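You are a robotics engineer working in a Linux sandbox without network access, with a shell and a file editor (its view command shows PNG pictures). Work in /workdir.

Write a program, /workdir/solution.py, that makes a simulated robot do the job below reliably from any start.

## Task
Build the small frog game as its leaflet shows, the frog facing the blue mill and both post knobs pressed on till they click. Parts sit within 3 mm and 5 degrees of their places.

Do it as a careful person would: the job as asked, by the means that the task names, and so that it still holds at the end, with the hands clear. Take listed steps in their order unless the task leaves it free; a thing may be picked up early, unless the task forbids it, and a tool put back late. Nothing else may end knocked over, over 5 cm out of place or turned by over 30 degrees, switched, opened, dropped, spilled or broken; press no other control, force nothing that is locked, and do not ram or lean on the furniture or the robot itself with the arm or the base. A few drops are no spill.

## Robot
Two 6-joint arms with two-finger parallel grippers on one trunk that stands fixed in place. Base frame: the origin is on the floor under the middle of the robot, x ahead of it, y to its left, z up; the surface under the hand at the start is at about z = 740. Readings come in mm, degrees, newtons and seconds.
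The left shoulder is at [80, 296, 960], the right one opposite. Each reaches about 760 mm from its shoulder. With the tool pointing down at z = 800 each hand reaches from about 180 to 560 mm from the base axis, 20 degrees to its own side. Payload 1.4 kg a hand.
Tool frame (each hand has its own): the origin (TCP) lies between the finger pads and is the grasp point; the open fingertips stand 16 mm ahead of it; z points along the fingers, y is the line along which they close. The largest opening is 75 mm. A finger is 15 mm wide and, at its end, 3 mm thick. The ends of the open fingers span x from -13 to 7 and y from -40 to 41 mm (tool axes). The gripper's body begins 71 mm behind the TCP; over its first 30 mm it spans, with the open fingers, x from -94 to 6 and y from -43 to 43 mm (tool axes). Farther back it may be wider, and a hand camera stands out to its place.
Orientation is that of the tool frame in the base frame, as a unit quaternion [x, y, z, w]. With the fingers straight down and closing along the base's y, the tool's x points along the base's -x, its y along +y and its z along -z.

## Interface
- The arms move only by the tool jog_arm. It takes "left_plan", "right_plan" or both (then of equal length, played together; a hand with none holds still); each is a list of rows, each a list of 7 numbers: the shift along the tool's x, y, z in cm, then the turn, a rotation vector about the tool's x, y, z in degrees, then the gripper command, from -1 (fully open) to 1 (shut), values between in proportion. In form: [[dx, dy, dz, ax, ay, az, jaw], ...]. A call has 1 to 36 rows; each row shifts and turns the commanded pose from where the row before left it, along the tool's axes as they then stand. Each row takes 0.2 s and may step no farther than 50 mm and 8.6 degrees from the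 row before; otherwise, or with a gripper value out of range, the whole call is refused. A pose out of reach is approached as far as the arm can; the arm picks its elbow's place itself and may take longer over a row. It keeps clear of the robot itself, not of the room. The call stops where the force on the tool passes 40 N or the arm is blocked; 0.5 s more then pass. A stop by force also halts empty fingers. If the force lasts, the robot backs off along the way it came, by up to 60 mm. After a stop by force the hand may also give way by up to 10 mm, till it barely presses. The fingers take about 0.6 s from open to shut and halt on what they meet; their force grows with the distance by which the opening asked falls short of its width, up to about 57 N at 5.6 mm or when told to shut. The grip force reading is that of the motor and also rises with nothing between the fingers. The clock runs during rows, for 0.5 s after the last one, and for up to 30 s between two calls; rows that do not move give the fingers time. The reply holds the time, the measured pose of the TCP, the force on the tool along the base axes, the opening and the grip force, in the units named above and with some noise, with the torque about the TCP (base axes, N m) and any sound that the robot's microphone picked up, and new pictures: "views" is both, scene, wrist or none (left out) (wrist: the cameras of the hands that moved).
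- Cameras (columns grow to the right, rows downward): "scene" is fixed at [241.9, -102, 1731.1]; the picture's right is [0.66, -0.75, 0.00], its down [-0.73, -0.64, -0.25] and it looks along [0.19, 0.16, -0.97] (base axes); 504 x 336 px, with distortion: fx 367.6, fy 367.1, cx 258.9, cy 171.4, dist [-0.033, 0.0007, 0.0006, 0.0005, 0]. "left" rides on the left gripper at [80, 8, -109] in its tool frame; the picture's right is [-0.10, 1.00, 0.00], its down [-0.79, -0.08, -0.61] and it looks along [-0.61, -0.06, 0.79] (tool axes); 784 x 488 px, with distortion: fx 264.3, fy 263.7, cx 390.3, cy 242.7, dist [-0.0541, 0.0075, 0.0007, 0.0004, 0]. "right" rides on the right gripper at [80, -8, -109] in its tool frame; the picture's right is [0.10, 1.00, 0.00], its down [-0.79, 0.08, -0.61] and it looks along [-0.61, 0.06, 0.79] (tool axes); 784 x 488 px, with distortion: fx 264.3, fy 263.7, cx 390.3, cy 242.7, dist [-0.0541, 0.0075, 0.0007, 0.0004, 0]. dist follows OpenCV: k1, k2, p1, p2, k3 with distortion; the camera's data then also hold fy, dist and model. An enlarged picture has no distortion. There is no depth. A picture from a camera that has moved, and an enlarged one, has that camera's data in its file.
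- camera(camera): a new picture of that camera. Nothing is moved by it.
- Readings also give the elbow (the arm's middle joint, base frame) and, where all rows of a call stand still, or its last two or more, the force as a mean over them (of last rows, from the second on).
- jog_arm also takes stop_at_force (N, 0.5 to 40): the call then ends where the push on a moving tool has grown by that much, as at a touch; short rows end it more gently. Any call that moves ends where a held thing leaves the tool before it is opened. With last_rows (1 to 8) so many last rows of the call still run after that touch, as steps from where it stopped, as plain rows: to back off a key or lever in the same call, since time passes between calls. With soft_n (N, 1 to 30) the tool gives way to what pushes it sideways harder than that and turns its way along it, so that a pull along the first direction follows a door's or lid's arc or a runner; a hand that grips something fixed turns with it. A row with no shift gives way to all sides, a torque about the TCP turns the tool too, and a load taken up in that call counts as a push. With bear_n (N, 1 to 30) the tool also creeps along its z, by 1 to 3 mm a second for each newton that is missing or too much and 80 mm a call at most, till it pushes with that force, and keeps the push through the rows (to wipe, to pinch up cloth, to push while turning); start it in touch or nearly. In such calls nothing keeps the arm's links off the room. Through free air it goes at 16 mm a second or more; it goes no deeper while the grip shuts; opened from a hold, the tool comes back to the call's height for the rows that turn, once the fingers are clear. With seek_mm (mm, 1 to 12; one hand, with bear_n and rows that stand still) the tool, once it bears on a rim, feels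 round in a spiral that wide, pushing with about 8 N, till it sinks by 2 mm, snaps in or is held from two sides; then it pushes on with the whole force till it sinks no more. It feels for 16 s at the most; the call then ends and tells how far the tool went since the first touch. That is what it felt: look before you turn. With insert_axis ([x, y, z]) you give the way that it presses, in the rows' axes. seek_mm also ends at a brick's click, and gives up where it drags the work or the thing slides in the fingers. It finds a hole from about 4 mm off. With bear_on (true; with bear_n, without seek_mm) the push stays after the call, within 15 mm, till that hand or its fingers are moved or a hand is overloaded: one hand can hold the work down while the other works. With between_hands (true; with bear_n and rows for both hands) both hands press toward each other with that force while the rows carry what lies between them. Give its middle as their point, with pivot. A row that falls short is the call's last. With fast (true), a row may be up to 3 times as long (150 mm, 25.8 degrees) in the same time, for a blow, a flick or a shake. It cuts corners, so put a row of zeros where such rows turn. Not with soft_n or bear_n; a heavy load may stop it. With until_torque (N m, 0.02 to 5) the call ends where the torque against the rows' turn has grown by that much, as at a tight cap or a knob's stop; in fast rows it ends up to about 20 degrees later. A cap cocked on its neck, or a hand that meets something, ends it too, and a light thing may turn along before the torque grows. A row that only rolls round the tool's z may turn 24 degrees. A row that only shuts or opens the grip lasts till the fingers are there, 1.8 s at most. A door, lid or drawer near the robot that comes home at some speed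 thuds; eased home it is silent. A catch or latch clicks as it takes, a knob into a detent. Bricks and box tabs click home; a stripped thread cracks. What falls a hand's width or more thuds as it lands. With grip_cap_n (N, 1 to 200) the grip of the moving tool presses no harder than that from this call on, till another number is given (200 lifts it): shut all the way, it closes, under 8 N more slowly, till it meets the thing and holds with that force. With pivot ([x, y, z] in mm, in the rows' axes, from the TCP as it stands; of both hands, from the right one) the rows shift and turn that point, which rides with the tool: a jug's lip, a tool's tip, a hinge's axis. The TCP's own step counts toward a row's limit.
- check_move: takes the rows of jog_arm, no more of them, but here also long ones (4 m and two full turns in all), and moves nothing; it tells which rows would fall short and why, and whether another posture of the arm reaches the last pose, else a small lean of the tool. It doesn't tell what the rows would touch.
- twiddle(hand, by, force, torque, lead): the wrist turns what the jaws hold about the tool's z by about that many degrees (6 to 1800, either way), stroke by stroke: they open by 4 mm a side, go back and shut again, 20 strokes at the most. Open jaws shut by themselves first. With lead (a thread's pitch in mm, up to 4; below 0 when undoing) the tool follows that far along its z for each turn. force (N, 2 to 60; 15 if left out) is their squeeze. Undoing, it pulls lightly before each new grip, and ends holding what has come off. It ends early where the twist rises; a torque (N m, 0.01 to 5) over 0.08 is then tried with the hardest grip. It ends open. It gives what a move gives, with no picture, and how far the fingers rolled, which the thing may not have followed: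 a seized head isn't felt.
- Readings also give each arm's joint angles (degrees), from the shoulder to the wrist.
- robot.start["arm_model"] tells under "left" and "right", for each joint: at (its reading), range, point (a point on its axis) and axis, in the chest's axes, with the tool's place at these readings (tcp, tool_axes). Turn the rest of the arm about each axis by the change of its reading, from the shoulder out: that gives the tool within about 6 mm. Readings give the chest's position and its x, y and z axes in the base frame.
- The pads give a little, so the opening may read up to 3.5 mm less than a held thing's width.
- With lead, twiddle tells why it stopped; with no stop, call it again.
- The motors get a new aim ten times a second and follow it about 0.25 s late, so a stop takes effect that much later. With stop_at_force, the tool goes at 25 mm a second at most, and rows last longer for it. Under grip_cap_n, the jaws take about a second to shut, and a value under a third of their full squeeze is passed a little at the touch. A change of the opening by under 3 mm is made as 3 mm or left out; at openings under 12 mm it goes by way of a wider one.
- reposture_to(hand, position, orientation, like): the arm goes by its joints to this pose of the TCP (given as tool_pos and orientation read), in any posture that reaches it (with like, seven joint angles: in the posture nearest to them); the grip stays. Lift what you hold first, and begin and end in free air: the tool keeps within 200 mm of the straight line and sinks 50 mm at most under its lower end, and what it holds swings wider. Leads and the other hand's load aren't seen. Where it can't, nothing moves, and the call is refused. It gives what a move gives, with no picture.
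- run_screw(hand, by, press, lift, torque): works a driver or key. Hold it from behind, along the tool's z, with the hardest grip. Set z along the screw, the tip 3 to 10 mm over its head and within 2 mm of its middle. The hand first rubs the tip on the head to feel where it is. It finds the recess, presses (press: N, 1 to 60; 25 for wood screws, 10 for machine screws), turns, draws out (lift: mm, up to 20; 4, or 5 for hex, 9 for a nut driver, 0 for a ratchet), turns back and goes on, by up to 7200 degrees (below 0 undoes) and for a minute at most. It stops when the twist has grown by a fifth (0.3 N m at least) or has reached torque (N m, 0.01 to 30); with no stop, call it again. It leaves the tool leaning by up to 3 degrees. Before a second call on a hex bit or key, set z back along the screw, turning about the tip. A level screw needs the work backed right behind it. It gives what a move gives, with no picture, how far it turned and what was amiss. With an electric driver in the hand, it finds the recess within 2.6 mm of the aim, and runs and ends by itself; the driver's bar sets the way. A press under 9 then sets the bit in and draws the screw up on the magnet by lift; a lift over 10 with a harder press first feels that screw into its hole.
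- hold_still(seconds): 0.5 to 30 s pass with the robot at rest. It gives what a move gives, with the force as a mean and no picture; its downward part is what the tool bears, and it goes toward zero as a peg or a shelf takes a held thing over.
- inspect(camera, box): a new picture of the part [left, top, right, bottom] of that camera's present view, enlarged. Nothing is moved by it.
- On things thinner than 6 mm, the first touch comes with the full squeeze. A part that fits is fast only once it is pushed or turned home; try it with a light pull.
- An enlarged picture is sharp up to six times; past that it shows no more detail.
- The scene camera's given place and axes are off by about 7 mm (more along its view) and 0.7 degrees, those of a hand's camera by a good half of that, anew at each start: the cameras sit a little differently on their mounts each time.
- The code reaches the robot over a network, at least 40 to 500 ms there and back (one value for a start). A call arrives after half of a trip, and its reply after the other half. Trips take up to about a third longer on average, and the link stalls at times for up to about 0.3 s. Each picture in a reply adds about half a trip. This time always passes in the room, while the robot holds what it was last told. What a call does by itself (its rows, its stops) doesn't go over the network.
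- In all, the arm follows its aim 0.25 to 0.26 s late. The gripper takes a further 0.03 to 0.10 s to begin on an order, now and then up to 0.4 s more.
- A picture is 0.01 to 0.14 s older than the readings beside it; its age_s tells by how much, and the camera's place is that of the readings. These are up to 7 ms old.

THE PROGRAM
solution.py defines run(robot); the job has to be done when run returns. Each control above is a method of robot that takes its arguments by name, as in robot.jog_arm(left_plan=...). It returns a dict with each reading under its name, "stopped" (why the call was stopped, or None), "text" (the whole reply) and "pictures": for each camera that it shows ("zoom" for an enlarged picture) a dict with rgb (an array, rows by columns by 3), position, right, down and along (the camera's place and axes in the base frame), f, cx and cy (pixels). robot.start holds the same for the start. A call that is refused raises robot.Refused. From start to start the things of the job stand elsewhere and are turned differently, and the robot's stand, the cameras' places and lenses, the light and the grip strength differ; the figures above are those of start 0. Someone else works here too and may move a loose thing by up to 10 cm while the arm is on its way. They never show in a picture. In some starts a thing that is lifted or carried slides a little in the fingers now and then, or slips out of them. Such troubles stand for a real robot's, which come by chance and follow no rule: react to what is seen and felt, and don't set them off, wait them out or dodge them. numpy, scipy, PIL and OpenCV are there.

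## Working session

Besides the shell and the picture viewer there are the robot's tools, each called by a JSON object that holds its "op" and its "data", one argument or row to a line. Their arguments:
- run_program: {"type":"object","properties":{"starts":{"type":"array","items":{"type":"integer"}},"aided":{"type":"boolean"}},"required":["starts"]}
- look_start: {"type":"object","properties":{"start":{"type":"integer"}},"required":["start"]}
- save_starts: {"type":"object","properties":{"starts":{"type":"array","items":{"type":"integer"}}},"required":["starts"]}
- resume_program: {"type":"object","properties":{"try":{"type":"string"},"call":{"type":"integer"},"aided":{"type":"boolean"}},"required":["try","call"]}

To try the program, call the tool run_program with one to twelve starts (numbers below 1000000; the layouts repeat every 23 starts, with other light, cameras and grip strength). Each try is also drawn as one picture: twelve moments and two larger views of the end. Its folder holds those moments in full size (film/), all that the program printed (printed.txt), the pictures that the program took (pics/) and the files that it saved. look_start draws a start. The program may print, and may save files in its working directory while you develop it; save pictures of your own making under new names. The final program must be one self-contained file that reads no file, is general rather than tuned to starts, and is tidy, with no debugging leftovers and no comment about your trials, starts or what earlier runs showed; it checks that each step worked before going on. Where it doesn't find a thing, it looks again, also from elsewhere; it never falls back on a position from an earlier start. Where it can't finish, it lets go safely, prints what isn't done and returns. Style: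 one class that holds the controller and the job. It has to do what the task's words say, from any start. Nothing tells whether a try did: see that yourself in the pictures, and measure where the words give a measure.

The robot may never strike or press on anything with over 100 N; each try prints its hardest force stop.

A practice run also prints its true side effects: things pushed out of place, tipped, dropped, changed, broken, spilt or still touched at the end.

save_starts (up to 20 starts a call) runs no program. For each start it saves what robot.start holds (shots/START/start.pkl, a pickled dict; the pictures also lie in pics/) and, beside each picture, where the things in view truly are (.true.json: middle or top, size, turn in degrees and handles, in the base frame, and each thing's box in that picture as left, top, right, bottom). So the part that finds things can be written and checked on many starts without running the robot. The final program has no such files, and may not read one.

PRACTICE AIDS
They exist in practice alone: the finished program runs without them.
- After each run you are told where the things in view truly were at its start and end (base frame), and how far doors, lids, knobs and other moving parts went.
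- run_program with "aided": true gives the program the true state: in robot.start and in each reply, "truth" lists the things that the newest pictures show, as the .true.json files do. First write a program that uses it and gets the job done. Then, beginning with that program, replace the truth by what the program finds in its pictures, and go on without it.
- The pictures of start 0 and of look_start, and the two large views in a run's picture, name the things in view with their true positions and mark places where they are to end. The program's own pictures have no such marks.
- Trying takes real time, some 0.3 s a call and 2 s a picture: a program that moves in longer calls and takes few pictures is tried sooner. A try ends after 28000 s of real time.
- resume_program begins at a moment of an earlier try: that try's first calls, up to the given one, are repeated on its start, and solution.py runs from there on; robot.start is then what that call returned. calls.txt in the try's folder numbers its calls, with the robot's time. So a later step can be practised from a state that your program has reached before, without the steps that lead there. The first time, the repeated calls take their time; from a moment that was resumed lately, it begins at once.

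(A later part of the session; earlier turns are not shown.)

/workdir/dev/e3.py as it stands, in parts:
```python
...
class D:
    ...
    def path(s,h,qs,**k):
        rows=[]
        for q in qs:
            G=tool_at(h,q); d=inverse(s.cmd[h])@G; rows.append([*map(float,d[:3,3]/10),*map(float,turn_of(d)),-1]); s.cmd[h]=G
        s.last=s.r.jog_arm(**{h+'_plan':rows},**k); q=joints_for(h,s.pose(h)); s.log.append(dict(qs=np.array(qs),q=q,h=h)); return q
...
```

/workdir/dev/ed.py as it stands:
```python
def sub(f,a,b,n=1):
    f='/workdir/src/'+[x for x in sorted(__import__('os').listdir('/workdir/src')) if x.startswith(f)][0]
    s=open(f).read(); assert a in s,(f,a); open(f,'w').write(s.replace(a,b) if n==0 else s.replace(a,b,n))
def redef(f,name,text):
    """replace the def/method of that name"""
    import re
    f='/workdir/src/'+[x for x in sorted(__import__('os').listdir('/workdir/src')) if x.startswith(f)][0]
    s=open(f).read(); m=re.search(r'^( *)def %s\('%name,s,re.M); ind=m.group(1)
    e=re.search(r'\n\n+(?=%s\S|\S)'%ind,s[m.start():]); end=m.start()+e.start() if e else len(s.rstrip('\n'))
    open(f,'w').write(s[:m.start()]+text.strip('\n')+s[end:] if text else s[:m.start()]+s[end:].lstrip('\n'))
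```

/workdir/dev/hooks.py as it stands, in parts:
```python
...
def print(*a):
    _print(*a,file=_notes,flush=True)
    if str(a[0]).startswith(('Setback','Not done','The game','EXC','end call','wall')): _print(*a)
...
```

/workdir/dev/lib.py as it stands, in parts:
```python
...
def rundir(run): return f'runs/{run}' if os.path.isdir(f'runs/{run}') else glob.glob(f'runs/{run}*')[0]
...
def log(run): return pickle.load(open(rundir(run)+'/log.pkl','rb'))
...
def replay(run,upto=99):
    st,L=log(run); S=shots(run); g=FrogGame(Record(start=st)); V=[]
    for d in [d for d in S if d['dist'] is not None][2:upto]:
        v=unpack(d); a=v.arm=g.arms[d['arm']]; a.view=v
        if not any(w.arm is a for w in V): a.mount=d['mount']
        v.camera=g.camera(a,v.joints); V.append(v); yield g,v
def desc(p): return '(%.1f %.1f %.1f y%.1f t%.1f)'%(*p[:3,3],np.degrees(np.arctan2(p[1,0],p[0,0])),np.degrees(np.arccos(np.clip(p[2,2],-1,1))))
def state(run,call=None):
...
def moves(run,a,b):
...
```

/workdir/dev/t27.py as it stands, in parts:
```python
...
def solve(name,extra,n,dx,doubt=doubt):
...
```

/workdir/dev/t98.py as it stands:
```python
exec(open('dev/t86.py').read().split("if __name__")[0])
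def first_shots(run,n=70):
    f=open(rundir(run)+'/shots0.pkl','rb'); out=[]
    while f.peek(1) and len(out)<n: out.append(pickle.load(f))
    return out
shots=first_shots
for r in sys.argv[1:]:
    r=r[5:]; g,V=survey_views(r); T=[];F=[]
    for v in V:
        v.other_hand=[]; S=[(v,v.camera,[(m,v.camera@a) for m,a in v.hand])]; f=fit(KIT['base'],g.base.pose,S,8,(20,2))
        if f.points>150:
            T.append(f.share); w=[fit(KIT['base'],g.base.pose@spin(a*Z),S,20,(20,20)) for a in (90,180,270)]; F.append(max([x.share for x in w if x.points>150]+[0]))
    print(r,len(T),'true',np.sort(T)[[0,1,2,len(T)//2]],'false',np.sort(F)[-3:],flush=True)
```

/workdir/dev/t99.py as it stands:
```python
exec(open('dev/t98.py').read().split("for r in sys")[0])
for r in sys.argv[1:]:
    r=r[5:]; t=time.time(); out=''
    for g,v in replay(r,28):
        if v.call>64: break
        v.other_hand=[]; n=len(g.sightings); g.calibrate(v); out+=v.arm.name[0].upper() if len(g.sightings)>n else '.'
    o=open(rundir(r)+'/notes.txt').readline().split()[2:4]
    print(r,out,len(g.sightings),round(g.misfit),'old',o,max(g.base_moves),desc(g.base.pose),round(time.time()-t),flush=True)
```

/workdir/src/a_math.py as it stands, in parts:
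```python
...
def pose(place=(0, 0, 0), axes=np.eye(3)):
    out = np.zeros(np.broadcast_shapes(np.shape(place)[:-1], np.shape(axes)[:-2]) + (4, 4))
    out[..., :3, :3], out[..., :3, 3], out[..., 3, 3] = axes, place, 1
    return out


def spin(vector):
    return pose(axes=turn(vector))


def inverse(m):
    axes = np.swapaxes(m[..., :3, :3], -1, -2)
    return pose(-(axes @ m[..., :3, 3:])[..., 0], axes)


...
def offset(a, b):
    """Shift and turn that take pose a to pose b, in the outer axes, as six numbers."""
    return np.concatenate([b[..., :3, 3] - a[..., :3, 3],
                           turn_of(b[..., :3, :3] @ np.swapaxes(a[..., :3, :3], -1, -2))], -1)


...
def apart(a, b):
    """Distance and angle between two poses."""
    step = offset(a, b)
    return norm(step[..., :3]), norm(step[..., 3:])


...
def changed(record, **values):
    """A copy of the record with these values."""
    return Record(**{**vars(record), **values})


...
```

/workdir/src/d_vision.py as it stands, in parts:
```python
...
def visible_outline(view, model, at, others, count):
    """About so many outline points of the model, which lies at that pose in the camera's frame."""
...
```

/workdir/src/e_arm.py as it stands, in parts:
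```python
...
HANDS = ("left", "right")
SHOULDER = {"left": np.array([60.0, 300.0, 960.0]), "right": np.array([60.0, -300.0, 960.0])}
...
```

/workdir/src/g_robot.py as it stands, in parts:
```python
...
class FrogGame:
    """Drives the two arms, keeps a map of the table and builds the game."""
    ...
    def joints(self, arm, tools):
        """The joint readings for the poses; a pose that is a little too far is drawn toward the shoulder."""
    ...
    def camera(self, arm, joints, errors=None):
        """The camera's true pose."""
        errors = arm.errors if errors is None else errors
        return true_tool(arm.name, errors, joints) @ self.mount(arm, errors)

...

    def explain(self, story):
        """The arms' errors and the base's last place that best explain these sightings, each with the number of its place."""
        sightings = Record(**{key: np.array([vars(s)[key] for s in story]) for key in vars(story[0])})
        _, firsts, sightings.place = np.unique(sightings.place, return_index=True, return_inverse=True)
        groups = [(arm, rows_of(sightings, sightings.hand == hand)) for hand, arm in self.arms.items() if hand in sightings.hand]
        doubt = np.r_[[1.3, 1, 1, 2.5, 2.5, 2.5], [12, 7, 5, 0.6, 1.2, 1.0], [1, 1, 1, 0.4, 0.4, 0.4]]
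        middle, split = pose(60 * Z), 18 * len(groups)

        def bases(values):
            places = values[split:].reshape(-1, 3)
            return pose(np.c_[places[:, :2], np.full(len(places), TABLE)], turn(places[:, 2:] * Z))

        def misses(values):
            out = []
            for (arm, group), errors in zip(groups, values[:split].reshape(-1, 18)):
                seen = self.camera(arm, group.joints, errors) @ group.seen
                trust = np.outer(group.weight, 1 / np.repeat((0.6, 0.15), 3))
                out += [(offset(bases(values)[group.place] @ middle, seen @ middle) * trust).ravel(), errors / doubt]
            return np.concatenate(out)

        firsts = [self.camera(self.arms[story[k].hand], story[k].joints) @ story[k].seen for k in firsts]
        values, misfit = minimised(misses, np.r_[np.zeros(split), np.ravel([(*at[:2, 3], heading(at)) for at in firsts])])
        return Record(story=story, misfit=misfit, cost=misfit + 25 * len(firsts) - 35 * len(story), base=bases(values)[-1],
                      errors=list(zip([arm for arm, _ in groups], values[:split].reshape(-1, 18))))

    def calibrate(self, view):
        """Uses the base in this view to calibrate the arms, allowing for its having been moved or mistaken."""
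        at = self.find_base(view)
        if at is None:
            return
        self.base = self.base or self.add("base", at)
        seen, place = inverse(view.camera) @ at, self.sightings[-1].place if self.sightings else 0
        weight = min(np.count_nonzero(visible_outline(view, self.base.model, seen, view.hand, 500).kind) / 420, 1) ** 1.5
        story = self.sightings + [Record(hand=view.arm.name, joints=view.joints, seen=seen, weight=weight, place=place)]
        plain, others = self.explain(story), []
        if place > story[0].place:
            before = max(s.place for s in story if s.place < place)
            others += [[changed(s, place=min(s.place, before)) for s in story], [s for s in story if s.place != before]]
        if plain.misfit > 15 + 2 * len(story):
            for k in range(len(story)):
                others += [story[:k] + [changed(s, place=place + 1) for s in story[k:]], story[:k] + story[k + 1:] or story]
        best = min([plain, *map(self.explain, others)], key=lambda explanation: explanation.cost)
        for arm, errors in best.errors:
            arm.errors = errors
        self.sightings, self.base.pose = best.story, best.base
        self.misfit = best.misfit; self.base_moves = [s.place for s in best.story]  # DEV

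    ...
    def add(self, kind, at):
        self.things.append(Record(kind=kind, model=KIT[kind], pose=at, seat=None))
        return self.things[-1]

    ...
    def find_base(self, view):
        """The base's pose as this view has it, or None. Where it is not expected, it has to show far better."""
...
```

```bash
cd /workdir && awk '/PICK sun/{p=1} p' runs/048_start169/notes.txt | grep -v "^sits [^s]\|^sits si\|^down" | cut -c1-150 | head -70; echo; awk '/PICK sun/{p=1} p' runs/048_start202/notes.txt | grep -v "^sits [^s]\|^sits si\|^down" | cut -c1-150 | tail -18; grep -B7 -A3 "stopped" runs/048_start182/notes.txt | cut -c1-150
```

```text
== call 403 t=783 cpu=258 PICK sun right w10 d4 sq1 c7.6 tilt 11 from (473 -235 762 y117 t94) to (306 -355 743 y-86 t60)
confirm sun 0.37 0.39 335 [ 1.4 -0.3  2.1 -0.1  1.7  0.1]
confirm sun 0.53 0.47 528 [  0.7   5.  -14.9  30.8   0.3   1. ]
Setback: the sun does not lie as it seemed to
   (call 410)
== call 411 t=802 cpu=265 PICK sun right w10 d4 sq1 c6.9 tilt 17 from (475 -230 749 y-89 t63) to (300 39 743 y99 t60)
confirm sun 0.44 0.45 338 [-0.6 -3.9  0.5  0.1  0.5  0.9]
confirm sun 0.41 0.36 676 [ 0.7 -0.  -0.7 -0.2  0.2 -0.1]
confirm sun 0.44 0.56 848 [ -0.4  13.3 -10.9  29.7  -0.5  -1.1]
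Setback: the sun does not lie as it seemed to
   (call 419)
== call 420 t=818 cpu=271 PICK sun right w10 d9 sq1 c3.7 tilt 1 from (475 -221 738 y-90 t33) to 0
confirm sun 0.3 0.32 159 [-0.9  1.2 -0.1 -0.1 -0.5 -2.9]
gripped sun 10.2 9.2 0.7
  in hand 0.63 31 [ 2.4 -0.4  2.1 -0.1 -0.8 -0.1] 1
  -- put, call 432
  in hand 0.78 178 [-1.9  0.2  1.9  0.3  1.7  0. ] 1
  in hand 0.81 192 [-0.2  0.2  0.2 -0.1 -1.4 -0.4] 1
hover sun [ 0.   0.3 18.8 -1.4  0.1  0.2] 0.65
entered [ 1.2  1.4 10.4  0.6 -0.2 -0.1] [4.3, 0.4, 2.6]
  wiggle 4 [ 0.4  0.4 10.6  0.8 -0.6 -0.3] [3.6, 0.1, 1.7] False
  wiggle 7 [ 1.6 -1.1 11.3  0.5 -0.2 -0. ] [4.1, -1.1, 3.7] False
  wiggle 10 [ 1.7 -1.7 10.3  0.7 -0.3 -0.2] [4.1, -1.6, 4.2] False
  wiggle 13 [ 1.9 -2.8 10.4  0.4 -0.2 -0.5] [5.4, -0.9, 3.6] False
watch 0.51 [ 387.3   47.6 1136.6]
  in hand 0.8 442 [ -3.3  -0.1  -0.    0.  -27.    0.5] 2 taken 0.64 460 other 0.8 442 [ -2.3   0.1  -2.3  -0.1 -28.7  -0.2]
hover sun [ -2.9 -12.5  20.9 -26.5   2.3   0. ] 13.17
  in hand 0.79 427 [ 0.1 -0.1 -0.1 -0.   0.2  0.3] 2
hover sun [-0.3 -3.  32.7  1.   0.1 -0.5] 3.25
entered [-0.4 -1.9 31.1  0.9 -1.2 -0.3] [-5.3, -8.2, 15.8]
  wiggle 4 [-0.4 -2.  30.8  0.8 -0.6  0.1] [-4.8, -8.9, 15.7] False
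  wiggle 7 [-1.  -2.  30.7  0.8 -0.9  0.3] [-5.4, -7.8, 16.5] False
  wiggle 10 [ 0.6 -1.3 30.1  0.3 -0.7  0. ] [-4.2, -10.1, 16.2] False
  wiggle 13 [ 0.4 -1.  30.1  0.5 -0.6  0.1] [-3.6, -9.8, 15.4] False
  in hand 0.8 430 [ 0.  -0.  -0.1  0.1  0.1  0. ] 2
hover sun [-0.8 -4.6 32.1  0.8 -0.8 -0.2] 4.86
  in hand 0.77 428 [ 0.1 -0.  -0.2 -0.2 -0.   0. ] 2
hover sun [-0.1 -4.5 31.1 -0.  -0.6 -0.7] 4.63
  in hand 0.78 429 [-0.1  0.   0.2  0.1  0.  -0. ] 2
hover sun [-0.2 -4.6 32.1  0.7 -0.3 -0.6] 4.86
entered [-0.  -3.9 31.5  1.1 -1.3 -0.6] [-10.6, -7.8, 13.8]
  wiggle 4 [ 0.2 -4.  31.9  1.1 -0.5 -0.3] [-5.0, -9.1, 14.3] False
  wiggle 7 [ 0.6 -3.9 31.7  0.9 -0.2 -0.2] [-4.9, -9.1, 15.2] False
  wiggle 10 [-0.5 -3.  29.9  0.4 -0.4 -0.1] [-4.5, -9.0, 16.2] False
  wiggle 13 [ 1.3 -2.8 30.4  0.5 -0.3 -0.3] [-3.3, -12.0, 16.7] False
  in hand 0.8 427 [ 0.   0.   0.   0.1 -0.  -0. ] 2
hover sun [ 1.4 -3.1 31.6  0.4 -0.8 -0.5] 3.47
entered [ 1.3 -2.8 30.9  0.6 -1.7 -0.3] [-3.7, -8.3, 15.4]
  wiggle 4 [ 1.5 -2.8 30.8  0.7 -1.2 -0.5] [-2.6, -8.2, 16.0] False
  wiggle 7 [ 0.7 -2.6 30.4  0.6 -1.   0.1] [-1.9, -7.7, 16.0] False
  wiggle 10 [ 1.  -1.8 29.4  0.3 -0.8 -0.2] [-2.3, -10.3, 16.4] False
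  wiggle 13 [ 1.  -1.4 30.3  0.6 -0.8  0. ] [-2.2, -10.2, 16.8] False
Setback: the sun does not go into its place
   (call 511)
  -- put, call 512
  in hand 0.71 215 [-1.8  0.5 -0.1  0.1  0.2 -1.7] 1
  lean [-0.  -0.1]
confirm sun 0.95 0.96 303 [ 0.4  0.4  0.2 -0.2  0.1 -1.2]
== call 530 t=996 cpu=301 PICK sun right w10 d4 sq1 c1.7 tilt 35 from (315 64 743 y92 t59) to 0
confirm sun 0.88 0.89 281 [0.5 0.8 0.3 0.4 0.2 0.2]
confirm sun 0.77 0.66 564 [-0.2 -0.1  0.5  0.5 -0.1 -0.1]
confirm sun 0.76 0.76 843 [ 0.1  0.5  0.   0.2 -0.  -0. ]
gripped sun 10.2 9.2 1.3
  in hand 0.7 233 [ 0.5  1.1 -0.8 -0.  -0.1 -0.4] 1
  -- put, call 542
  in hand 0.81 166 [-0.2 -0.5  0.9  0.2  0.   0.3] 1
  in hand 0.82 185 [ 0.3  0.  -0.5  0.   0.1 -0.1] 1
hover sun [ 1.7  1.2 22.   0.2 -0.3 -0.1] 2.08
entered [ 0.3  0.5  5.1  0.  -0.3 -0.1] [9.2, 1.5, 0.5]
lowered [ 0.4  1.   1.3  0.4 -0.2  0. ] [4.1, -0.7, 4.8]

== call 674 t=1258 cpu=365 PICK sun left w10 d4 sq1 c3.2 tilt 4 from (459 312 744 y-161 t60) to 0
confirm sun 0.79 0.78 379 [ 1.2 -0.3  1.   0.2 -0.3  0.5]
confirm sun 0.7 0.69 765 [-0.1  0.7 -0.2 -0.2 -0.1 -0.2]
confirm sun 0.66 0.65 1153 [ 0.1 -0.2 -0.1 -0.1 -0.1 -0.4]
gripped sun 10.2 9.2 0.4
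  in hand 0.73 344 [-0.1  0.3 -0.4 -0.6 -1.3 -0.5] 1
  -- put, call 686
  in hand 0.62 384 [0.3 0.3 0.1 1.1 1.2 1.5] 1
  in hand 0.48 87 [ 3.5  0.7  1.2  2.1 -0.   0.9] 1 taken 0.48 87 other 0.51 94 [ 0.5 -0.  -1.1 -0.2  7.   0. ]
hover sun [-0.2  0.2 13.1 -0.5  0.1 -2.7] 0.87
entered [-0.3  0.8 -2.1  0.2  0.7  0.1] [6.4, -1.1, -0.4]
lowered [ 0.5  0.1 -1.9 -0.   0.   0. ] [6.7, -0.7, 1.4]
sits sun False 0.03 91 [-0.8  0.  11.6  0.  -1.  -0.4]
sits sun True 0.85 585 [ 0.  -0.2  1.7  0.8 -0.1  3.8]
sits sun True 0.82 642 [-0.3 -0.6  1.3 -0.2  0.   3.5]
The game is built.
end call 723 t=1344 cpu=392
wall 2044 mem 406
hover mill [-0.6 -4.5 17.7 -0.7  0.4 -0.2] 4.56
  in hand 0.61 643 [ 0.1  0.  -0.   0.   0.  -0.1] 2
hover mill [-0.3 -0.6 14.1 -0.3 -0.1  0.1] 0.7
entered [-0.1  0.9  0.   0.  -0.   0. ] [-0.8, -0.5, 0.9]
lowered [ 0.   1.1 -0.2  0.  -0.   0. ] [1.0, 0.7, 4.8]
sits mill True 0.71 857 [ 0.2  0.7 -0.  -2.8 14.6  0.2]
== call 284 t=655 cpu=250 PICK bridge left w46 d12 sq1 c7.8 tilt 1 from (223 19 740 y-107 t1) to 1
Setback: the right arm was stopped on its way
   (call 285)
== call 287 t=665 cpu=259 PICK bridge left w46 d12 sq1 c8.3 tilt 1 from (223 19 740 y-107 t1) to 1
confirm bridge 0.65 0.65 440 [ 1.4  1.7 -1.8  0.7 -0.7 -0.4]
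```

```bash
cd /workdir && export OMP_NUM_THREADS=1 && cat /tmp/a.txt /tmp/b.txt | cut -c5-; for k in sun frog; do for d in runs/04[0-8]_*; do grep "^sits $k" $d/notes.txt | tail -2 | sed 's/.*\[//; s/\]//' | awk '{printf "%s/", $6}'; echo -n " "; done; echo; done; python3 - <<'E'
exec(open('dev/lib.py').read())
r='048_start182'; moves(r,280,287); st,L=log(r); print(L[284][2]['text'][-260:])
r='048_start169'; moves(r,452,460)
E
```

```text
start172 L.LLLLLLLL.RRRRRRRRR 18 22 old ['18', '36'] 0 (493.7 10.3 740.0 y-90.7 t0.0) 26
start174 L.LLL.LLLLR.RRR.RRRR 16 32 old ['17', '98'] 0 (458.3 24.6 740.0 y-89.4 t0.0) 29
start175 LL.LLLLLLL.RRRRRRRRR 18 24 old ['19', '106'] 0 (501.4 1.9 740.0 y-88.8 t0.0) 26
start176 L.L.L.LLLLRRRRRRRRRR 17 19 old ['18', '71'] 0 (450.3 -108.2 740.0 y-90.4 t0.0) 28
start177 L.LL.LLLLLRRRRRRR.RR 17 23 old ['19', '48'] 1 (436.5 -100.7 740.0 y175.6 t0.0) 50
start179 ...LLLLLLLLLLL...R.RRRR.RR 18 23 old ['11', '164'] 2 (555.5 15.9 740.0 y-90.7 t0.0) 100
start181 L.L.LLLLLL.RRRRRRRRR 17 26 old ['18', '21'] 0 (497.8 -81.1 740.0 y-90.0 t0.0) 28
start183 L.LLL.LLLLRRRRRRRRRR 18 50 old ['18', '74'] 0 (437.0 -134.2 740.0 y-90.1 t0.0) 114
start169 L.LL.LRRRRRRRRRRLLLL 18 26 old ['18', '22'] 0 (458.9 -70.2 740.0 y-94.9 t0.0) 26
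start170 LLLLLL.R..RRRRRRRLLLL 18 38 old ['18', '30'] 0 (409.8 69.9 740.0 y-89.9 t0.0) 86
start161 L.LLLLR.RRRRRRRRLLLL 18 31 old ['18', '29'] 0 (460.3 24.9 740.0 y-89.4 t0.0) 27
start162 L.L..LRRRRRRRRRRLLLLL 18 35 old ['18', '35'] 4 (455.6 -80.8 740.0 y-90.2 t0.0) 91
start163 L.LL..R.RR.RRRRRLLLL 15 45 old ['16', '27'] 1 (389.1 48.5 740.0 y-89.5 t0.0) 43
start164 L.LLLLRRR.RRRRRRLLLL 18 26 old ['18', '148'] 2 (476.7 -17.0 740.0 y88.4 t0.0) 48
start165 L..LLLRRRRRRRRRRLLLL 18 26 old ['18', '24'] 0 (470.3 -26.8 740.0 y-95.6 t0.0) 27
start166 L.LL.LRRRRRRRRRR.LLL 17 42 old ['18', '31'] 3 (464.3 -84.2 740.0 y-95.5 t0.0) 91
start167 LLLLLLR.R..RRRRRRLLLL 18 21 old ['18', '20'] 0 (444.4 58.2 740.0 y-94.8 t0.0) 28
start168 L.LLLLR.R..RRRRRRLLLL 17 17 old ['17', '16'] 0 (407.2 29.4 740.0 y-94.2 t0.0) 30
start138 L.LLL.LLLLRRRRRRRRRR 18 18 old ['19', '90'] 0 (461.1 25.4 740.0 y-89.4 t0.0) 24
start140 L.LLLLLLLLR.RR.RR.RR 16 26 old ['19', '58'] 0 (393.9 34.0 740.0 y-91.1 t0.0) 85
start146 L.LL.LLLLLRRRRRRRRRR 18 22 old ['18', '26'] 0 (454.6 -69.5 740.0 y-94.7 t0.0) 24
0.5/0.3/ 0.4/-0.1/ 0.6/0.9/ -0.7/0.8/  -0.3/0.2/ 0./-0.4/  -0.5/-0.3/ 0.7/1.1/ -0.2/-0.2/ -0.3/-0.2/ -0.5/-0.3/ 0.2/-0.2/ 0.3/0.1/  -0./-0./ -1./-0.6/ -2./0.7/ 1.1/0.9/ -0.5/-0.5/ 0.5/0.5/  -0./-0.2/ -0.2/-0.3/ -0.5/0.4/ 0.1/-0.2/ -0.2/-0.2/    -0.1/0.3/   -0.1/-0.1/ 0.1/0.1/ -0.5/0.1/ -0.1/-0.3/ -0.6/0.1/  -0./0.6/ -0./0.1/ -0.4/-0.3/ 0.6/0.6/ -0.7/-0.2/ 0.5/0.2/ 0.1/0.6/ 0.5/0.1/ 0.3/0.4/ 0.4/-0.3/ 0.7/0.6/ -0.9/-0.8/ -0.2/0./ -1.1/-0.9/ -0.5/-0.1/ -0.1/-0.3/ -1./-0.2/ 3.8/3.5/ 
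-0.2/-0.4/ -0.5/-0.5/ 0.3/0.2/ -0./0.3/ 0.1/ -0.2/-0.8/ -0.1/0.1/ 0./ -0.2/-0.1/ -0.1/0./ 0./-0.1/ 0./-0./ -0.1/-0.1/ 0./-0.1/ 0.3/0./ -0.5/ -1.1/-0.7/ -0.1/0./ 0.5/-0.1/ -0.6/-0.5/ 0.6/0.7/ 0.3/0./ -0./ -0.5/-0.4/ 0.1/0.1/ -0.2/-0./ -0./0./ -0./-0.4/ -0.7/ 0./ -0.4/ 1.4/1.3/   -0.3/-0.2/ 0.2/-0.1/ -0.2/-0.2/ -0.2/-0.2/ -0.1/-0.2/  -0.1/0./ -0.1/-0./ -0.2/-0.1/ -0.2/-0.1/ -0./-0.1/ -1.8/-1.1/ 0.4/0.6/ -0.3/-0.5/ 0.2/0.1/ 0.1/-0.2/ 0.6/0.7/ 0.2/0.5/ -0.1/-0.2/ -0./-0./ -0.4/-0.3/ 0./0.1/ -0./-0.1/ -0./-0.1/ 
280 r 5 [ 43.    41.88  63.39  71.12  -2.55 -57.72] d [-0.24 -1.62 -3.25  5.56  0.07 -0.33] aim- [-0.22 -1.32  0.16 -0.25  0.13 -0.3 ] [0.2, 0.4, -1.2] 
285 r 19 [ 41.29  40.4   64.83  71.75  -2.59 -56.02] d [-1.7  -1.48  1.44  0.62 -0.04  1.7 ] aim- [-53.65 -53.17  35.95   8.5    3.12  56.03] [2.5, 2.9, -0.3] 
286 r 0 [ 41.44  40.49  64.92  71.91  -2.54 -55.96] d [0.15 0.09 0.08 0.16 0.05 0.05] aim- [-0.15 -0.09 -0.08 -0.16 -0.05 -0.05] [-4.2, -4.0, -0.3] 
287 r 4 [ 41.51  40.24  64.09  74.02  -2.52 -55.99] d [ 0.07 -0.25 -0.83  2.11  0.02 -0.03] aim- [-0.14 -2.05 -2.78  2.78  0.08 -0.64] [-1.9, -1.2, -2.4] 
r as the arm can: row 2 (row 2: the arm would meet the other arm; short by 13.0 mm and 3.0 degrees)
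right joints allow a turn about the tool's z of: [0.0, -60.0]
chest position: [0.0, -0.0, 960.0]
chest axes: [[1.0, 0.0, 0.0], [0.0, 1.0, 0.0], [0.0, 0.0, 1.0]]
452 r 4 [  5.59  45.62  61.91  53.81 -58.34 108.97] d [ 0.22  0.01 -0.18  0.37  0.67 -0.05] aim- [ 1.24  2.76  2.25 -3.97  2.61 -1.11] [-1.5, -6.2, 12.9] 
453 r 4 [  5.63  45.46  62.09  53.68 -58.15 108.57] d [ 0.04 -0.16  0.18 -0.13  0.19 -0.41] aim- [ 1.4   2.76  2.37 -3.99  2.42 -0.97] [-2.0, -4.5, 11.8] 
458 r 4 [  5.73  45.48  61.96  53.97 -57.88 108.13] d [ 0.1   0.02 -0.13  0.3   0.26 -0.44] aim- [ 1.7   2.87  2.53 -4.28  2.44 -1.04] [-0.6, -6.7, 12.9] 
459 r 4 [  5.79  45.23  62.41  53.41 -57.79 108.08] d [ 0.06 -0.24  0.45 -0.57  0.09 -0.04] aim- [ 1.89  3.11  2.08 -3.72  2.35 -1.06] [-0.9, -7.5, 12.2] 
460 r 4 [  5.82  45.29  62.31  53.61 -57.67 107.81] d [ 0.03  0.06 -0.1   0.21  0.11 -0.27] aim- [ 2.02  3.09  2.1  -3.88  2.24 -0.82] [-4.8, -5.9, 11.7] 
```

```bash
cd /workdir && export OMP_NUM_THREADS=1 && pkill -f t99.py; cat > dev/t105.py <<'E'
exec(open('dev/t98.py').read().split("for r in sys")[0])
for r in sys.argv[1:]:
    r=r[5:]; out=[]
    n=int(open(rundir(r)+'/notes.txt').read().split('survey ')[1].split()[0])
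    for g,v in replay(r,n+2):
        v.other_hand=[]; at=g.find_base(v)
        if at is None: continue
        g.base=g.base or g.add('base',at); seen=inverse(v.camera)@at
        w=min(np.count_nonzero(visible_outline(v,g.base.model,seen,v.hand,500).kind)/420,1)**1.5
        s=Record(hand=v.arm.name,joints=v.joints,seen=seen,weight=w,place=0); out.append(vars(s).copy())
        p=g.sightings[-1].place if g.sightings else 0
        e=min((g.explain(g.sightings+[changed(s,place=q)]) for q in ([p,p+1] if max(apart(at,g.base.pose))>14 else [p])),key=lambda e:e.cost)
        for a,x in e.errors: a.errors=x
        g.sightings,g.base.pose=e.story,e.base
    pickle.dump((out,{h:a.mount for h,a in g.arms.items()}),open('/tmp/sg_%s.pkl'%r,'wb'))
E
(python3 dev/t105.py runs/048_* runs/046_start17[279] > /tmp/a.txt 2>&1 & python3 dev/t105.py runs/047_* runs/046_start18* runs/043_start140 > /tmp/b.txt 2>&1; wait); cat /tmp/a.txt /tmp/b.txt; cat > dev/t106.py <<'E'
exec(open('dev/lib.py').read())
def load(r):
    S,M=pickle.load(open('/tmp/sg_%s.pkl'%r,'rb')); g=FrogGame(Record(start=log(r)[0]))
    for h in M: g.arms[h].mount=M[h]
    return g,[Record(**s) for s in S]
if __name__=='__main__':
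  def minimised(misses, values):
    for _ in range(9):
        here = misses(values)
        slopes = np.stack([misses(values + step) - here for step in 0.01 * np.eye(len(values))], 1) / 0.01
        weights = np.ones_like(here)
        for _ in range(15):
            step = -np.linalg.solve(slopes.T * weights @ slopes, slopes.T @ (weights * here))
            weights = (1 + (here + slopes @ step) ** 2 / 4) ** -0.5
        values = values + step; print('%.0f(%.1f)'%(4 * (np.sqrt(1 + misses(values) ** 2 / 4) - 1).sum(),np.abs(step).max()),end=' ')
    print()
    return values, 4 * (np.sqrt(1 + misses(values) ** 2 / 4) - 1).sum()
  for r in ('047_start162','047_start163','047_start166','046_start183','048_start170'):
    g,S=load(r); e=g.explain(S); print(r,desc(e.base),np.sort([s.joints[2] for s in S])[:5],np.sort([90-abs(s.joints[4]) for s in S])[:2]); print([x[6:12] for _,x in e.errors])
E
python3 dev/t106.py; grep -n "MOST_SLIP =\|LOWEST\b.*=" src/e_arm.py
```

```text
168(14.0) 240(18.1) 246(19.8) 430(22.6) 158(13.8) 196(8.6) 145(7.2) 399(19.8) 174(13.1) 
047_start162 (438.5 -87.7 740.0 y-91.4 t0.0) [25.4  25.74 25.97 26.37 27.74] [59.32 64.44]
[array([-14.79,  -2.1 ,  -7.9 ,   0.31,  -1.25,   0.86]), array([-10.53,  -4.9 , -21.3 ,   0.55,  -2.1 ,  -1.03])]
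73(21.8) 70(4.7) 60(4.7) 71(5.5) 60(5.2) 72(5.5) 60(5.4) 73(5.5) 60(5.4) 
047_start163 (390.0 46.5 740.0 y-89.6 t0.0) [20.62 21.69 26.12 28.9  29.24] [58.75 62.28]
[array([  3.6 ,   0.86, -15.66,   0.02,  -0.61,   0.12]), array([-2.22,  1.61, -4.15, -0.34, -0.44,  0.28])]
180(23.4) 134(9.5) 110(6.4) 116(8.4) 157(10.0) 129(6.7) 102(4.5) 100(3.2) 99(2.0) 
047_start166 (448.5 -91.0 740.0 y-96.9 t0.0) [21.15 22.52 24.58 24.58 25.6 ] [46.41 50.07]
[array([-6.88,  3.84,  0.47,  0.21, -0.77,  0.06]), array([ -6.7 ,   6.54, -14.93,  -0.16,  -1.68,   1.33])]
57(15.3) 50(6.5) 50(2.2) 50(1.4) 50(0.4) 51(1.5) 50(1.5) 50(0.4) 51(1.5) 
046_start183 (437.6 -132.8 740.0 y-90.1 t0.0) [19.72 19.88 23.84 26.55 26.58] [59.13 60.34]
[array([-3.14,  2.58,  0.42, -0.32, -0.99, -0.12]), array([-6.26, -2.71, -2.69,  0.09, -0.38,  0.  ])]
39(15.3) 38(5.3) 38(3.4) 38(3.8) 38(4.2) 38(4.3) 38(4.4) 38(4.4) 38(4.4) 
048_start170 (409.8 69.9 740.0 y-89.9 t0.0) [23.57 24.63 25.96 27.52 27.97] [48.71 67.06]
[array([ 2.53,  1.87,  1.01,  0.01, -1.05,  0.01]), array([ 0.26, -2.61, -2.05, -0.29, -0.96, -0.07])]
8:LOWEST = np.array([-140, -60, 4, BEND - 88, -88, -118])
14:MOST_SLIP = 8.0     # degrees of a joint that an error of the arm's footing can amount to
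```

```bash
cd /workdir && export OMP_NUM_THREADS=1 && sed -n 1,22p src/e_arm.py; sed -n 100,103p src/e_arm.py; cat > dev/t107.py <<'E'
exec(open('dev/t106.py').read().split("if __name")[0])
def minimised(misses, values):
    def cost(values):
        return 4 * (np.sqrt(1 + misses(values) ** 2 / 4) - 1).sum()
    global N
    damping, least = 0.1, cost(values)
    for N in range(12):
        here = misses(values)
        slopes = np.stack([misses(values + step) - here for step in 0.01 * np.eye(len(values))], 1) / 0.01
        weights = np.ones_like(here)
        for _ in range(15):
            step = -np.linalg.solve(slopes.T * weights @ slopes, slopes.T @ (weights * here))
            weights = (1 + (here + slopes @ step) ** 2 / 4) ** -0.5
        before=least
        values = min((values + share * step for share in (1, 0.5, 0.25, 0.1, 0)), key=cost); least=cost(values)
        if before-least<0.1: break
    return values, least
tt=true_tool
def rigid(hand,errors,joints):
    e=errors.copy(); e[6:12]=0
    return pose(SHOULDER[hand]+errors[6:9])@spin(errors[9:12])@pose(-SHOULDER[hand])@tt(hand,e,joints)
TR={'161':(455,20),'162':(455,-80),'163':(399,40),'165':(470,-27),'166':(467,-92),'167':(446,58),'168':(403,26),'169':(467,-70),'170':(405,70),'171':(451,-151),'173':(472,-83),'180':(466,1),'182':(451,-34),'202':(555,20)}
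for n,t in TR.items():
    r=os.path.basename(glob.glob('runs/04[78]_start'+n)[0]); g,S=load(r); o=''
    for f in (tt,rigid):
        true_tool=f; e=g.explain(S); o+=' | %.0f it%d %s'%(e.misfit,N,(e.base[:2,3]-t).round(1))
    print(n,o,[x[6:9].round(1) for _,x in e.errors])
E
python3 dev/t107.py
```

```text
# ---------------------------------------------------------------- arms

HANDS = ("left", "right")
SHOULDER = {"left": np.array([60.0, 300.0, 960.0]), "right": np.array([60.0, -300.0, 960.0])}
UPPER, FORE, WRIST, BEND = 264.0, 252.3, 74.0, 13.77
LINKS = np.array([(20, 0, 0), (0, 0, UPPER), (0, 0, FORE), (0, 0, WRIST), (0, 0, 0), (44, 0, 166.3)], float)
AXES = np.array([Z, Y, Y, Y, X, Z])
LOWEST = np.array([-140, -60, 4, BEND - 88, -88, -118])
HIGHEST = np.array([140, 118, 140, BEND + 88, 88, 118])
PLAY = np.array([0.15, 0.04, 0, 0, 0.05, 0.03])       # degrees by which a link trails its motor
GIVE = np.array([0, 0.05, 0.1, 0.3, 0.8, 0.3])        # degrees for each N m
SOFT = np.repeat((0.72, 5.7), 3)                      # degrees by which a motor yields to each N m
WEIGHTS = ((1, (0, 0, 150), 11.8), (2, (0, 0, 140), 8.8), (3, (0, 0, 50), 3.9), (5, (10, 0, 50), 9.8))     # link, where, N
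MOST_SLIP = 8.0     # degrees of a joint that an error of the arm's footing can amount to
TRUNK = np.array([(167, 411, 849), (30, 288, 1022)])        # the outer corners of the robot's two blocks
BULK = ((2, 0 * Z, 90), (2, 85 * Z, 90), (2, 170 * Z, 90), (3, 0 * Z, 42), (4, 0 * Z, 42),
        (6, (-44, 0, -90), 77), (6, (70, -8, -109), 27), (6, (70, 8, -109), 27), (6, (-5, 0, -10), 44))


def chain(hand, joints):
    """The frames of the six links, each at its joint, and then of the tool, for any stack of joint angles."""
    frames, end = [], pose(SHOULDER[hand])
def true_tool(hand, errors, joints):
    """Where the tool is at these joint readings."""
    return tool_at(hand, joints + slip(hand, errors, joints))

161  | 31 it2 [4.9 5. ] | 31 it2 [4.6 4.9] [array([ 1. , -0.9, -0.5]), array([-1. ,  0.9, -1.4])]
162  | 96 it10 [-13.4  -8.9] | 139 it2 [-7.2  0.1] [array([-8.3,  2.4, -1. ]), array([  8.3,  -2.4, -11.7])]
163  | 58 it4 [-9.1  6.2] | 59 it2 [-9.7  4.2] [array([  4.3,  -0.7, -17.8]), array([-4.3,  0.7, -4.1])]
165  | 26 it3 [ 0.7 -0.2] | 26 it2 [-2.9  2.4] [array([-1.6,  0.4, -1. ]), array([ 1.6, -0.4, -1.6])]
166  | 98 it8 [-18.4   1.4] | 120 it2 [-12.6  -4. ] [array([-0.6, -0.8, -1.1]), array([  0.6,   0.8, -19.3])]
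167  | 21 it2 [-2.3 -0.3] | 21 it2 [-3.5  0.2] [array([-4.8,  2.3,  0.8]), array([ 4.8, -2.3, -3.4])]
168  | 17 it2 [4.1 3.5] | 18 it2 [0.5 3. ] [array([-6.6, -1.6, -0.2]), array([ 6.6,  1.6, -5.1])]
169  | 26 it2 [-8.3  1.5] | 27 it2 [-6.9  1.5] [array([ 0.2,  0.7, -1.4]), array([-0.2, -0.7, -2.9])]
170  | 38 it3 [3.1 0.6] | 37 it2 [3.2 1.1] [array([0.5, 2.3, 1.4]), array([-0.5, -2.3, -2. ])]
171  | 31 it4 [ 1.2 -1.7] | 32 it2 [-3.3 -0.2] [array([-5.3,  5. , -3.6]), array([ 5.3, -5. , -4. ])]
173  | 26 it2 [0.8 5.1] | 26 it2 [1.2 6.3] [array([ 4.2,  1.4, -4. ]), array([-4.2, -1.4,  0.3])]
180  | 27 it2 [-5.4 -0.3] | 28 it2 [-2.8  2. ] [array([-1.6,  3.1, -3.2]), array([ 1.6, -3.1, -1.6])]
182  | 55 it7 [-18.1  -4.3] | 91 it2 [-12.4   1.5] [array([-4.7,  0.5, -1.7]), array([  4.7,  -0.5, -12.8])]
202  | 115 it6 [ -8.7 -13.9] | 117 it2 [ -8.5 -10. ] [array([-8.5, -2.1,  1. ]), array([  8.5,   2.1, -35.9])]
```

```bash
cd /workdir && export OMP_NUM_THREADS=1 && cat > dev/t108.py <<'E'
exec(open('dev/t107.py').read().split("TR=")[0])
true_tool=rigid
for r in ('047_start162','048_start202'):
    g,S=load(r); e=g.explain(S); E={a.name:x for a,x in e.errors}; print(r,E)
    G=state(r,min(int(f[-7:-4]) for f in glob.glob(rundir(r)+'/state_???.pkl'))); print('live',{h:a.errors for h,a in G.arms.items()},[offset(G.arms[h].mount,g.arms[h].mount) for h in HANDS])
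    for s in S: print(s.hand[0],s.joints.round(),round(s.weight,2),offset(e.base,g.camera(g.arms[s.hand],s.joints,E[s.hand])@s.seen).round(1))
E
python3 dev/t108.py | cut -c1-330
```

```text
047_start162 {'left': array([-0.53,  0.81, -1.31, -0.38, -0.87,  2.71, -8.28,  2.36, -1.02,  0.44, -1.24, -0.3 ,  0.21, -0.02, -0.7 ,  0.13, -0.06, -0.07]), 'right': array([  0.03,   1.12,  -2.57,   6.74,   0.36,   5.55,   8.28,  -2.36, -11.68,   0.02,  -1.14,   0.02,  -0.48,  -0.25,  -0.16,  -0.32,  -0.23,   0.16])}
live {'left': array([-0.75,  0.93, -1.21, -0.49, -0.92,  2.68,  4.16, -1.  , -0.7 ,  0.34, -1.29, -0.44,  0.16, -0.01, -0.66,  0.12, -0.06, -0.05]), 'right': array([ 0.64,  0.59, -0.12,  4.71,  0.43,  5.52, 19.43, -3.92, -4.64, -0.04, -1.19, -1.3 ,  0.12, -0.12, -1.09, -0.35, -0.08,  0.01])} [array([ 0.,  0., -0.,  0.,  0.,  0.]
l [-21.  21.  75.  89.   7. -34.] 1.0 [-0.5  0.  -0.3  0.1  0.1  0.1]
l [ -23.   32.   60.   80.   11. -107.] 0.64 [ 1.  -0.1  1.3 -0.  -0.2 -0. ]
l [-29.  36.  55.  51.   3.  98.] 1.0 [-0.5 -0.  -0.4  0.1  0.4 -0.1]
r [  7.  25.  70.  88.   1. -36.] 0.9 [-0.8  0.5 -0.8 -0.   0.4  0.2]
r [ 18.  48.  33.  83.  15. -89.] 0.79 [ 5.5 -0.7 -0.8  0.1 -0.1 -0.1]
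r [44. 22. 73. 96. 20. 24.] 1.0 [-1.3 -0.4  0.8 -0.3 -0.   0.1]
r [  8.  17.  94.  43. -31. 101.] 1.0 [ 0.1  1.5 -0.3 -0.   0.2  0.1]
r [ 18.  18.  72.  74.  14. 102.] 0.47 [-1.8  0.5 -0.4 -0.   0.1  0.2]
r [36. 44. 40. 87. -9. 96.] 0.98 [-4.1  1.  -1.3  0.   0.1  0. ]
r [ 18.  50.  25.  95. -17.  72.] 1.0 [ 6.8 -6.5  0.5 -0.  -0.1 -0.5]
r [19. 22. 66. 79.  5. 16.] 1.0 [-0.5  0.4  0.3  0.1 -0.   0.1]
r [ 17.  49.  26.  95. -17.  71.] 1.0 [ 6.3 -4.5  0.5 -0.  -0.2 -0.3]
r [ 28.  39.  28.  83.  -5. -81.] 1.0 [-0.5  0.5  0.6  0.1 -0.1 -0. ]
l [-34.  41.  39.  65.  26. -75.] 1.0 [ 0.1 -0.1  0.2  0.  -0.1 -0.1]
l [-43.  43.  36.  83.  12.  97.] 1.0 [-0.2 -0.5  0.8 -0.  -0.2  0. ]
l [-43.  43.  38.  92.  20.  43.] 1.0 [-0.2  0.5  0.  -0.   0.1  0.1]
l [-46.  51.  26.  72.  -4. -79.] 1.0 [ 0.   0.  -0.   0.   0.1 -0. ]
l [-35.  44.  26.  95.   0.  -4.] 1.0 [ 0.8  0.  -0.6 -0.2 -0.1  0. ]
048_start202 {'left': array([-0.71,  0.01,  0.09, -1.68, -0.24,  1.27, -8.45, -2.06,  0.96,  0.26, -0.89, -0.41,  0.56, -0.03, -0.64, -0.08,  0.09, -0.13]), 'right': array([ -0.72,   1.35,  -8.21,  12.7 ,   0.7 ,  -2.49,   8.45,   2.06, -35.89,   0.2 ,  -0.96,  -0.42,  -0.28,   0.76,  -2.34,  -0.  ,  -0.03,   0.04])}
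live {'left': array([-0.08, -0.02,  0.14, -1.73, -0.24,  1.27, -4.39, -0.99,  1.2 ,  0.3 , -0.87, -0.05,  0.54, -0.05, -0.63, -0.08,  0.09, -0.13]), 'right': array([-1.05,  0.72,  0.05,  5.17,  0.61, -2.52, 23.4 ,  3.9 , -5.46,  0.19, -1.42,  0.93, -0.11,  0.76, -1.72, -0.09,  0.1 ,  0.06])} [array([ 0.,  0., -0.,  0.,  0.,  0.]
l [-22.  20.  75.  89.   7. -34.] 0.69 [ 0.1 -0.1 -1.1 -0.2  0.3 -0.3]
l [  -3.   31.   54.   82.    1. -102.] 0.28 [ 1.1 -0.2  1.4 -0.2 -0.7  0.1]
l [-44.  26.  66.  66.   4. -97.] 1.0 [-0.8  0.3  0.7 -0.1  0.1  0.1]
l [-18.  47.  39.  93.  24. -87.] 1.0 [ 0.2 -0.4 -0.   0.2  0.  -0.1]
l [-20.   8.  91.  54.   3. -51.] 1.0 [ 0.4  0.2  0.2 -0.1 -0.1 -0.1]
r [ 24.  19.  75.  77.  25. -32.] 0.25 [ 1.6 -1.5  2.2 -0.4  0.3  0.2]
r [ 30.  42.  50.  74.  27. -89.] 0.32 [ 5.5  3.  -0.3  0.1 -0.2  0.1]
r [  -4.   21.   64.   72.   -8. -100.] 1.0 [ 0.1 -0.3 -1.5  0.2 -0.1 -0.1]
r [ 56.  48.  38.  96.  28. -62.] 1.0 [-0.8 -2.2  0.6 -0.2  0.3 -0.1]
r [49. 23. 68. 84. -5. 95.] 0.99 [-0.8  1.   1.  -0.   0.3 -0.3]
r [ 19.  28.  63.  92. -30. 108.] 1.0 [-0.8 -0.6 -0.3  0.   0.5  0. ]
r [ 42.  42.  37.  69.  12. 105.] 1.0 [-0.6 -1.6 -1.1 -0.1 -0.  -0.1]
r [ 25.  44.  25.  84. -20.  76.] 1.0 [ 0.3  1.7  0.2 -0.  -0.2  0.4]
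r [ 31.  53.  21.  77.   3. -17.] 1.0 [ 7.   1.9  0.8  0.1 -0.8  0.3]
l [-30.  41.  42.  57.   4.  74.] 1.0 [ 0.1  0.3 -0.4 -0.1 -0.1  0. ]
l [-52.  55.  21.  93. -29.  93.] 1.0 [-0.2  0.  -0.   0.1  0.1  0. ]
l [-52.  55.  22.  92. -29.  93.] 1.0 [0.4 0.1 0.  0.  0.  0.1]
l [-27.  46.  27.  95.  22. 109.] 1.0 [-0.3 -0.5 -0.1 -0.  -0.2  0. ]
```

```bash
cd /workdir && export OMP_NUM_THREADS=1 && python3 - <<'E'
exec(open('/workdir/dev/ed.py').read())
redef('a','minimised','''
def minimised(misses, values):
    """The values that make the misses least, with those far beyond 2 counting less, and the cost that remains."""
    def cost(values):
        return 4 * (np.sqrt(1 + misses(values) ** 2 / 4) - 1).sum()

    for _ in range(10):
        before, here = cost(values), misses(values)
        slopes = np.stack([misses(values + step) - here for step in 0.01 * np.eye(len(values))], 1) / 0.01
        weights = np.ones_like(here)
        for _ in range(15):
            step = -np.linalg.solve(slopes.T * weights @ slopes, slopes.T @ (weights * here))
            weights = (1 + (here + slopes @ step) ** 2 / 4) ** -0.5
        values = min((values + share * step for share in (1, 0.5, 0.2, 0)), key=cost)
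        if cost(values) > before - 0.2:
            break
    return values, cost(values)
''')
sub('g','''    def explain(self, story):
        """The arms' errors and the base's last place that best explain these sightings, each with the number of its place."""''','''    def explain(self, story, footings=None):
        """The arms' errors and the base's last place that best explain these sightings, each with the number of its place.

        The search starts from the present errors, or else from footings that are so many mm ahead, given by hand.
        """''')
sub('g','''        firsts = [self.camera(self.arms[story[k].hand], story[k].joints) @ story[k].seen for k in firsts]
        values, misfit = minimised(misses, np.r_[np.zeros(split), np.ravel(''','''        guesses = {arm.name: footings[arm.name] * np.eye(18)[6] if footings else arm.errors for arm, _ in groups}
        firsts = [self.camera(self.arms[s.hand], s.joints, guesses[s.hand]) @ s.seen for s in (story[k] for k in firsts)]
        values, misfit = minimised(misses, np.r_[np.ravel([*guesses.values()]), np.ravel(''')
E
cat > dev/t109.py <<'E'
exec(open('dev/t106.py').read().split("if __name")[0])
TR={'161':(455,20),'162':(455,-80),'163':(399,40),'165':(470,-27),'166':(467,-92),'167':(446,58),'168':(403,26),'169':(467,-70),'170':(405,70),'171':(451,-151),'173':(472,-83),'180':(466,1),'182':(451,-34),'202':(555,20)}
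if __name__=='__main__':
 for n,t in TR.items():
    r=os.path.basename(glob.glob('runs/04[78]_start'+n)[0]); g,S=load(r); t0=time.time()
    E=[g.explain(S,dict(zip(HANDS,f))) for f in itertools.product((-14,0,14),repeat=2)]; e=min(E,key=lambda e:e.cost)
    print(n,[round(e.misfit) for e in E],(e.base[:2,3]-t).round(1),[x[6:12].round(1) for _,x in e.errors],round(time.time()-t0))
E
python3 dev/t109.py
```

```text
161 [36, 34, 35, 32, 31, 31, 32, 31, 31] [5.  5.3] [array([ 1.4, -0.7, -0.4,  0. , -1.5, -0. ]), array([-0.3,  1. , -1.4, -0.4, -0.2,  0.1])] 3
162 [96, 96, 36, 103, 97, 36, 104, 36, 36] [ 2.8 -5.7] [array([ 4. , -1.2, -0.4,  0.4, -1.2, -0.4]), array([19.4, -3.9, -4.6, -0. , -1.2, -1.3])] 5
163 [59, 61, 58, 59, 58, 70, 32, 30, 33] [-2.3 -1.4] [array([20.3, -2.4, -3.6, -0.2, -1.5, -0.5]), array([ 0.5, -2.3, -3.8, -0.3, -0.4,  0. ])] 3
165 [37, 28, 27, 36, 26, 26, 36, 26, 26] [ 0.8 -0.1] [array([ 4.4,  0.6, -0.7,  0. , -0.9, -0.2]), array([ 3.4,  0. , -1.7, -0.4, -1.3, -0.2])] 3
166 [98, 98, 42, 98, 98, 42, 98, 98, 40] [-2.1  5.9] [array([ 1.5,  0.3, -1.4,  0.2, -0.8,  0.5]), array([19.8,  1.2, -4.4, -0.4, -1.7,  2.1])] 5
167 [27, 22, 22, 21, 21, 21, 21, 21, 21] [-0.2  1.1] [array([-2.2,  2.1,  0.8,  0.1, -0.6, -0.3]), array([ 9. , -2.3, -3.2, -0.2, -1. ,  0. ])] 4
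168 [26, 21, 21, 21, 17, 17, 19, 17, 17] [5.2 3.9] [array([-2.1, -1.2, -0.1,  0.1, -1. , -0.3]), array([12.1,  2.4, -3.1, -0.2, -0.8, -0.2])] 3
169 [28, 26, 26, 28, 26, 26, 28, 26, 26] [-8.3  1.5] [array([-1.6,  0.2, -1.3,  0.4, -1.2,  0.1]), array([-1.6, -0.9, -2.8, -0.2, -0.8, -0.1])] 3
170 [40, 40, 40, 38, 38, 38, 38, 37, 38] [3.2 0.9] [array([ 0.5,  2.2,  1.4,  0. , -1. ,  0.1]), array([-0.6, -2.3, -2. , -0.3, -1. , -0. ])] 3
171 [30, 30, 30, 32, 31, 30, 30, 31, 31] [2.  2.3] [array([ 2.1,  8.4, -6.4,  0.1, -0.9,  0.1]), array([10.5, -1.5, -1.6, -0. , -0.7, -0.2])] 5
173 [27, 27, 26, 29, 26, 26, 29, 26, 26] [0.8 5.1] [array([ 3.6, -0. , -3.9,  0.4, -1. ,  0.3]), array([-4.5, -2.6,  1. , -0.1, -0.9,  0. ])] 4
180 [29, 27, 28, 29, 27, 28, 28, 28, 28] [-5.4 -0.3] [array([-3.9,  0.8, -2.8,  0.3, -1.1,  0. ]), array([-0.9, -5.1, -1.2,  0.1, -1.3, -0.2])] 4
182 [56, 56, 20, 55, 55, 17, 56, 18, 18] [ 0.  -0.1] [array([ 8.6, -0.5, -0.8, -0.1, -0.6, -0.2]), array([16.8,  0.7, -3.7,  0.1, -1.6, -1. ])] 4
202 [114, 115, 43, 47, 115, 41, 41, 115, 41] [0.1 0.5] [array([-4.8, -0.4,  1.3,  0.3, -0.9, -0. ]), array([23.2,  4. , -5.6,  0.2, -1.4,  0.9])] 5
```

```bash
cd /workdir && export OMP_NUM_THREADS=1 && python3 - <<'E'
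exec(open('/workdir/dev/ed.py').read())
sub('g','def explain(self, story, footings=None):','def explain(self, story, ahead=15):')
sub('g','The search starts from the present errors, or else from footings that are so many mm ahead, given by hand.','The search starts with the arms\' footings so many mm ahead or, with None, from the present errors.')
sub('g','footings[arm.name] * np.eye(18)[6] if footings else arm.errors for','ahead * np.eye(18)[6] if ahead else arm.errors for')
sub('g','''        plain, others = self.explain(story), []
''','''        plain, others = min((self.explain(story, ahead) for ahead in (None, 15, -10)), key=lambda explanation: explanation.cost), []
''')
sub('g','misfit + 25 * len(firsts) - 35 * len(story)','misfit + 35 * len(firsts) - 40 * len(story)')
E
cat > dev/t110.py <<'E'
exec(open('dev/t109.py').read().split("if __name__=='__main__':")[0])
TR.update({'178':(473,-126),'164':(476,-19),'172':(498,9),'177':(436,-100),'179':(555,20),'181':(505,-80),'183':(437,-134)})
rng=np.random.default_rng(int(sys.argv[1]))
for n,t in TR.items():
    r=os.path.basename(glob.glob('runs/04[678]_start'+n)[0]); g,S=load(r); t0=time.time(); note=''
    if int(sys.argv[1]):
        k=rng.integers(1,len(S)); a=rng.uniform(0,6.3); d=pose(rng.uniform(25,60)*np.array([np.cos(a),np.sin(a),0])); note='moved at %d/%d'%(k,len(S))
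        S=S[:k]+[changed(s,seen=s.seen@d) for s in S[k:]]
    else: d=np.eye(4)
    for s in S:
        a=g.arms[s.hand]; v=Record(arm=a,joints=s.joints,camera=g.camera(a,s.joints),hand=[])
        g.find_base=lambda v:v.camera@s.seen
        visible_outline=lambda *a:Record(kind=np.ones(round(420*s.weight**(1/1.5))))
        g.calibrate(v)
    print(n,round(g.misfit),''.join(map(str,g.base_moves)),len(S)-len(g.sightings),((g.base.pose@inverse(d))[:2,3]-t).round(1),round(time.time()-t0),note,flush=True)
E
(python3 dev/t110.py 0 > /tmp/a.txt 2>&1 & python3 dev/t110.py 1 > /tmp/b.txt 2>&1; wait); paste /tmp/a.txt /tmp/b.txt
```

```text
Still running in the background as job /tmp/bash_jobs.1000/2fae9b7680fd (pid 8352).
```

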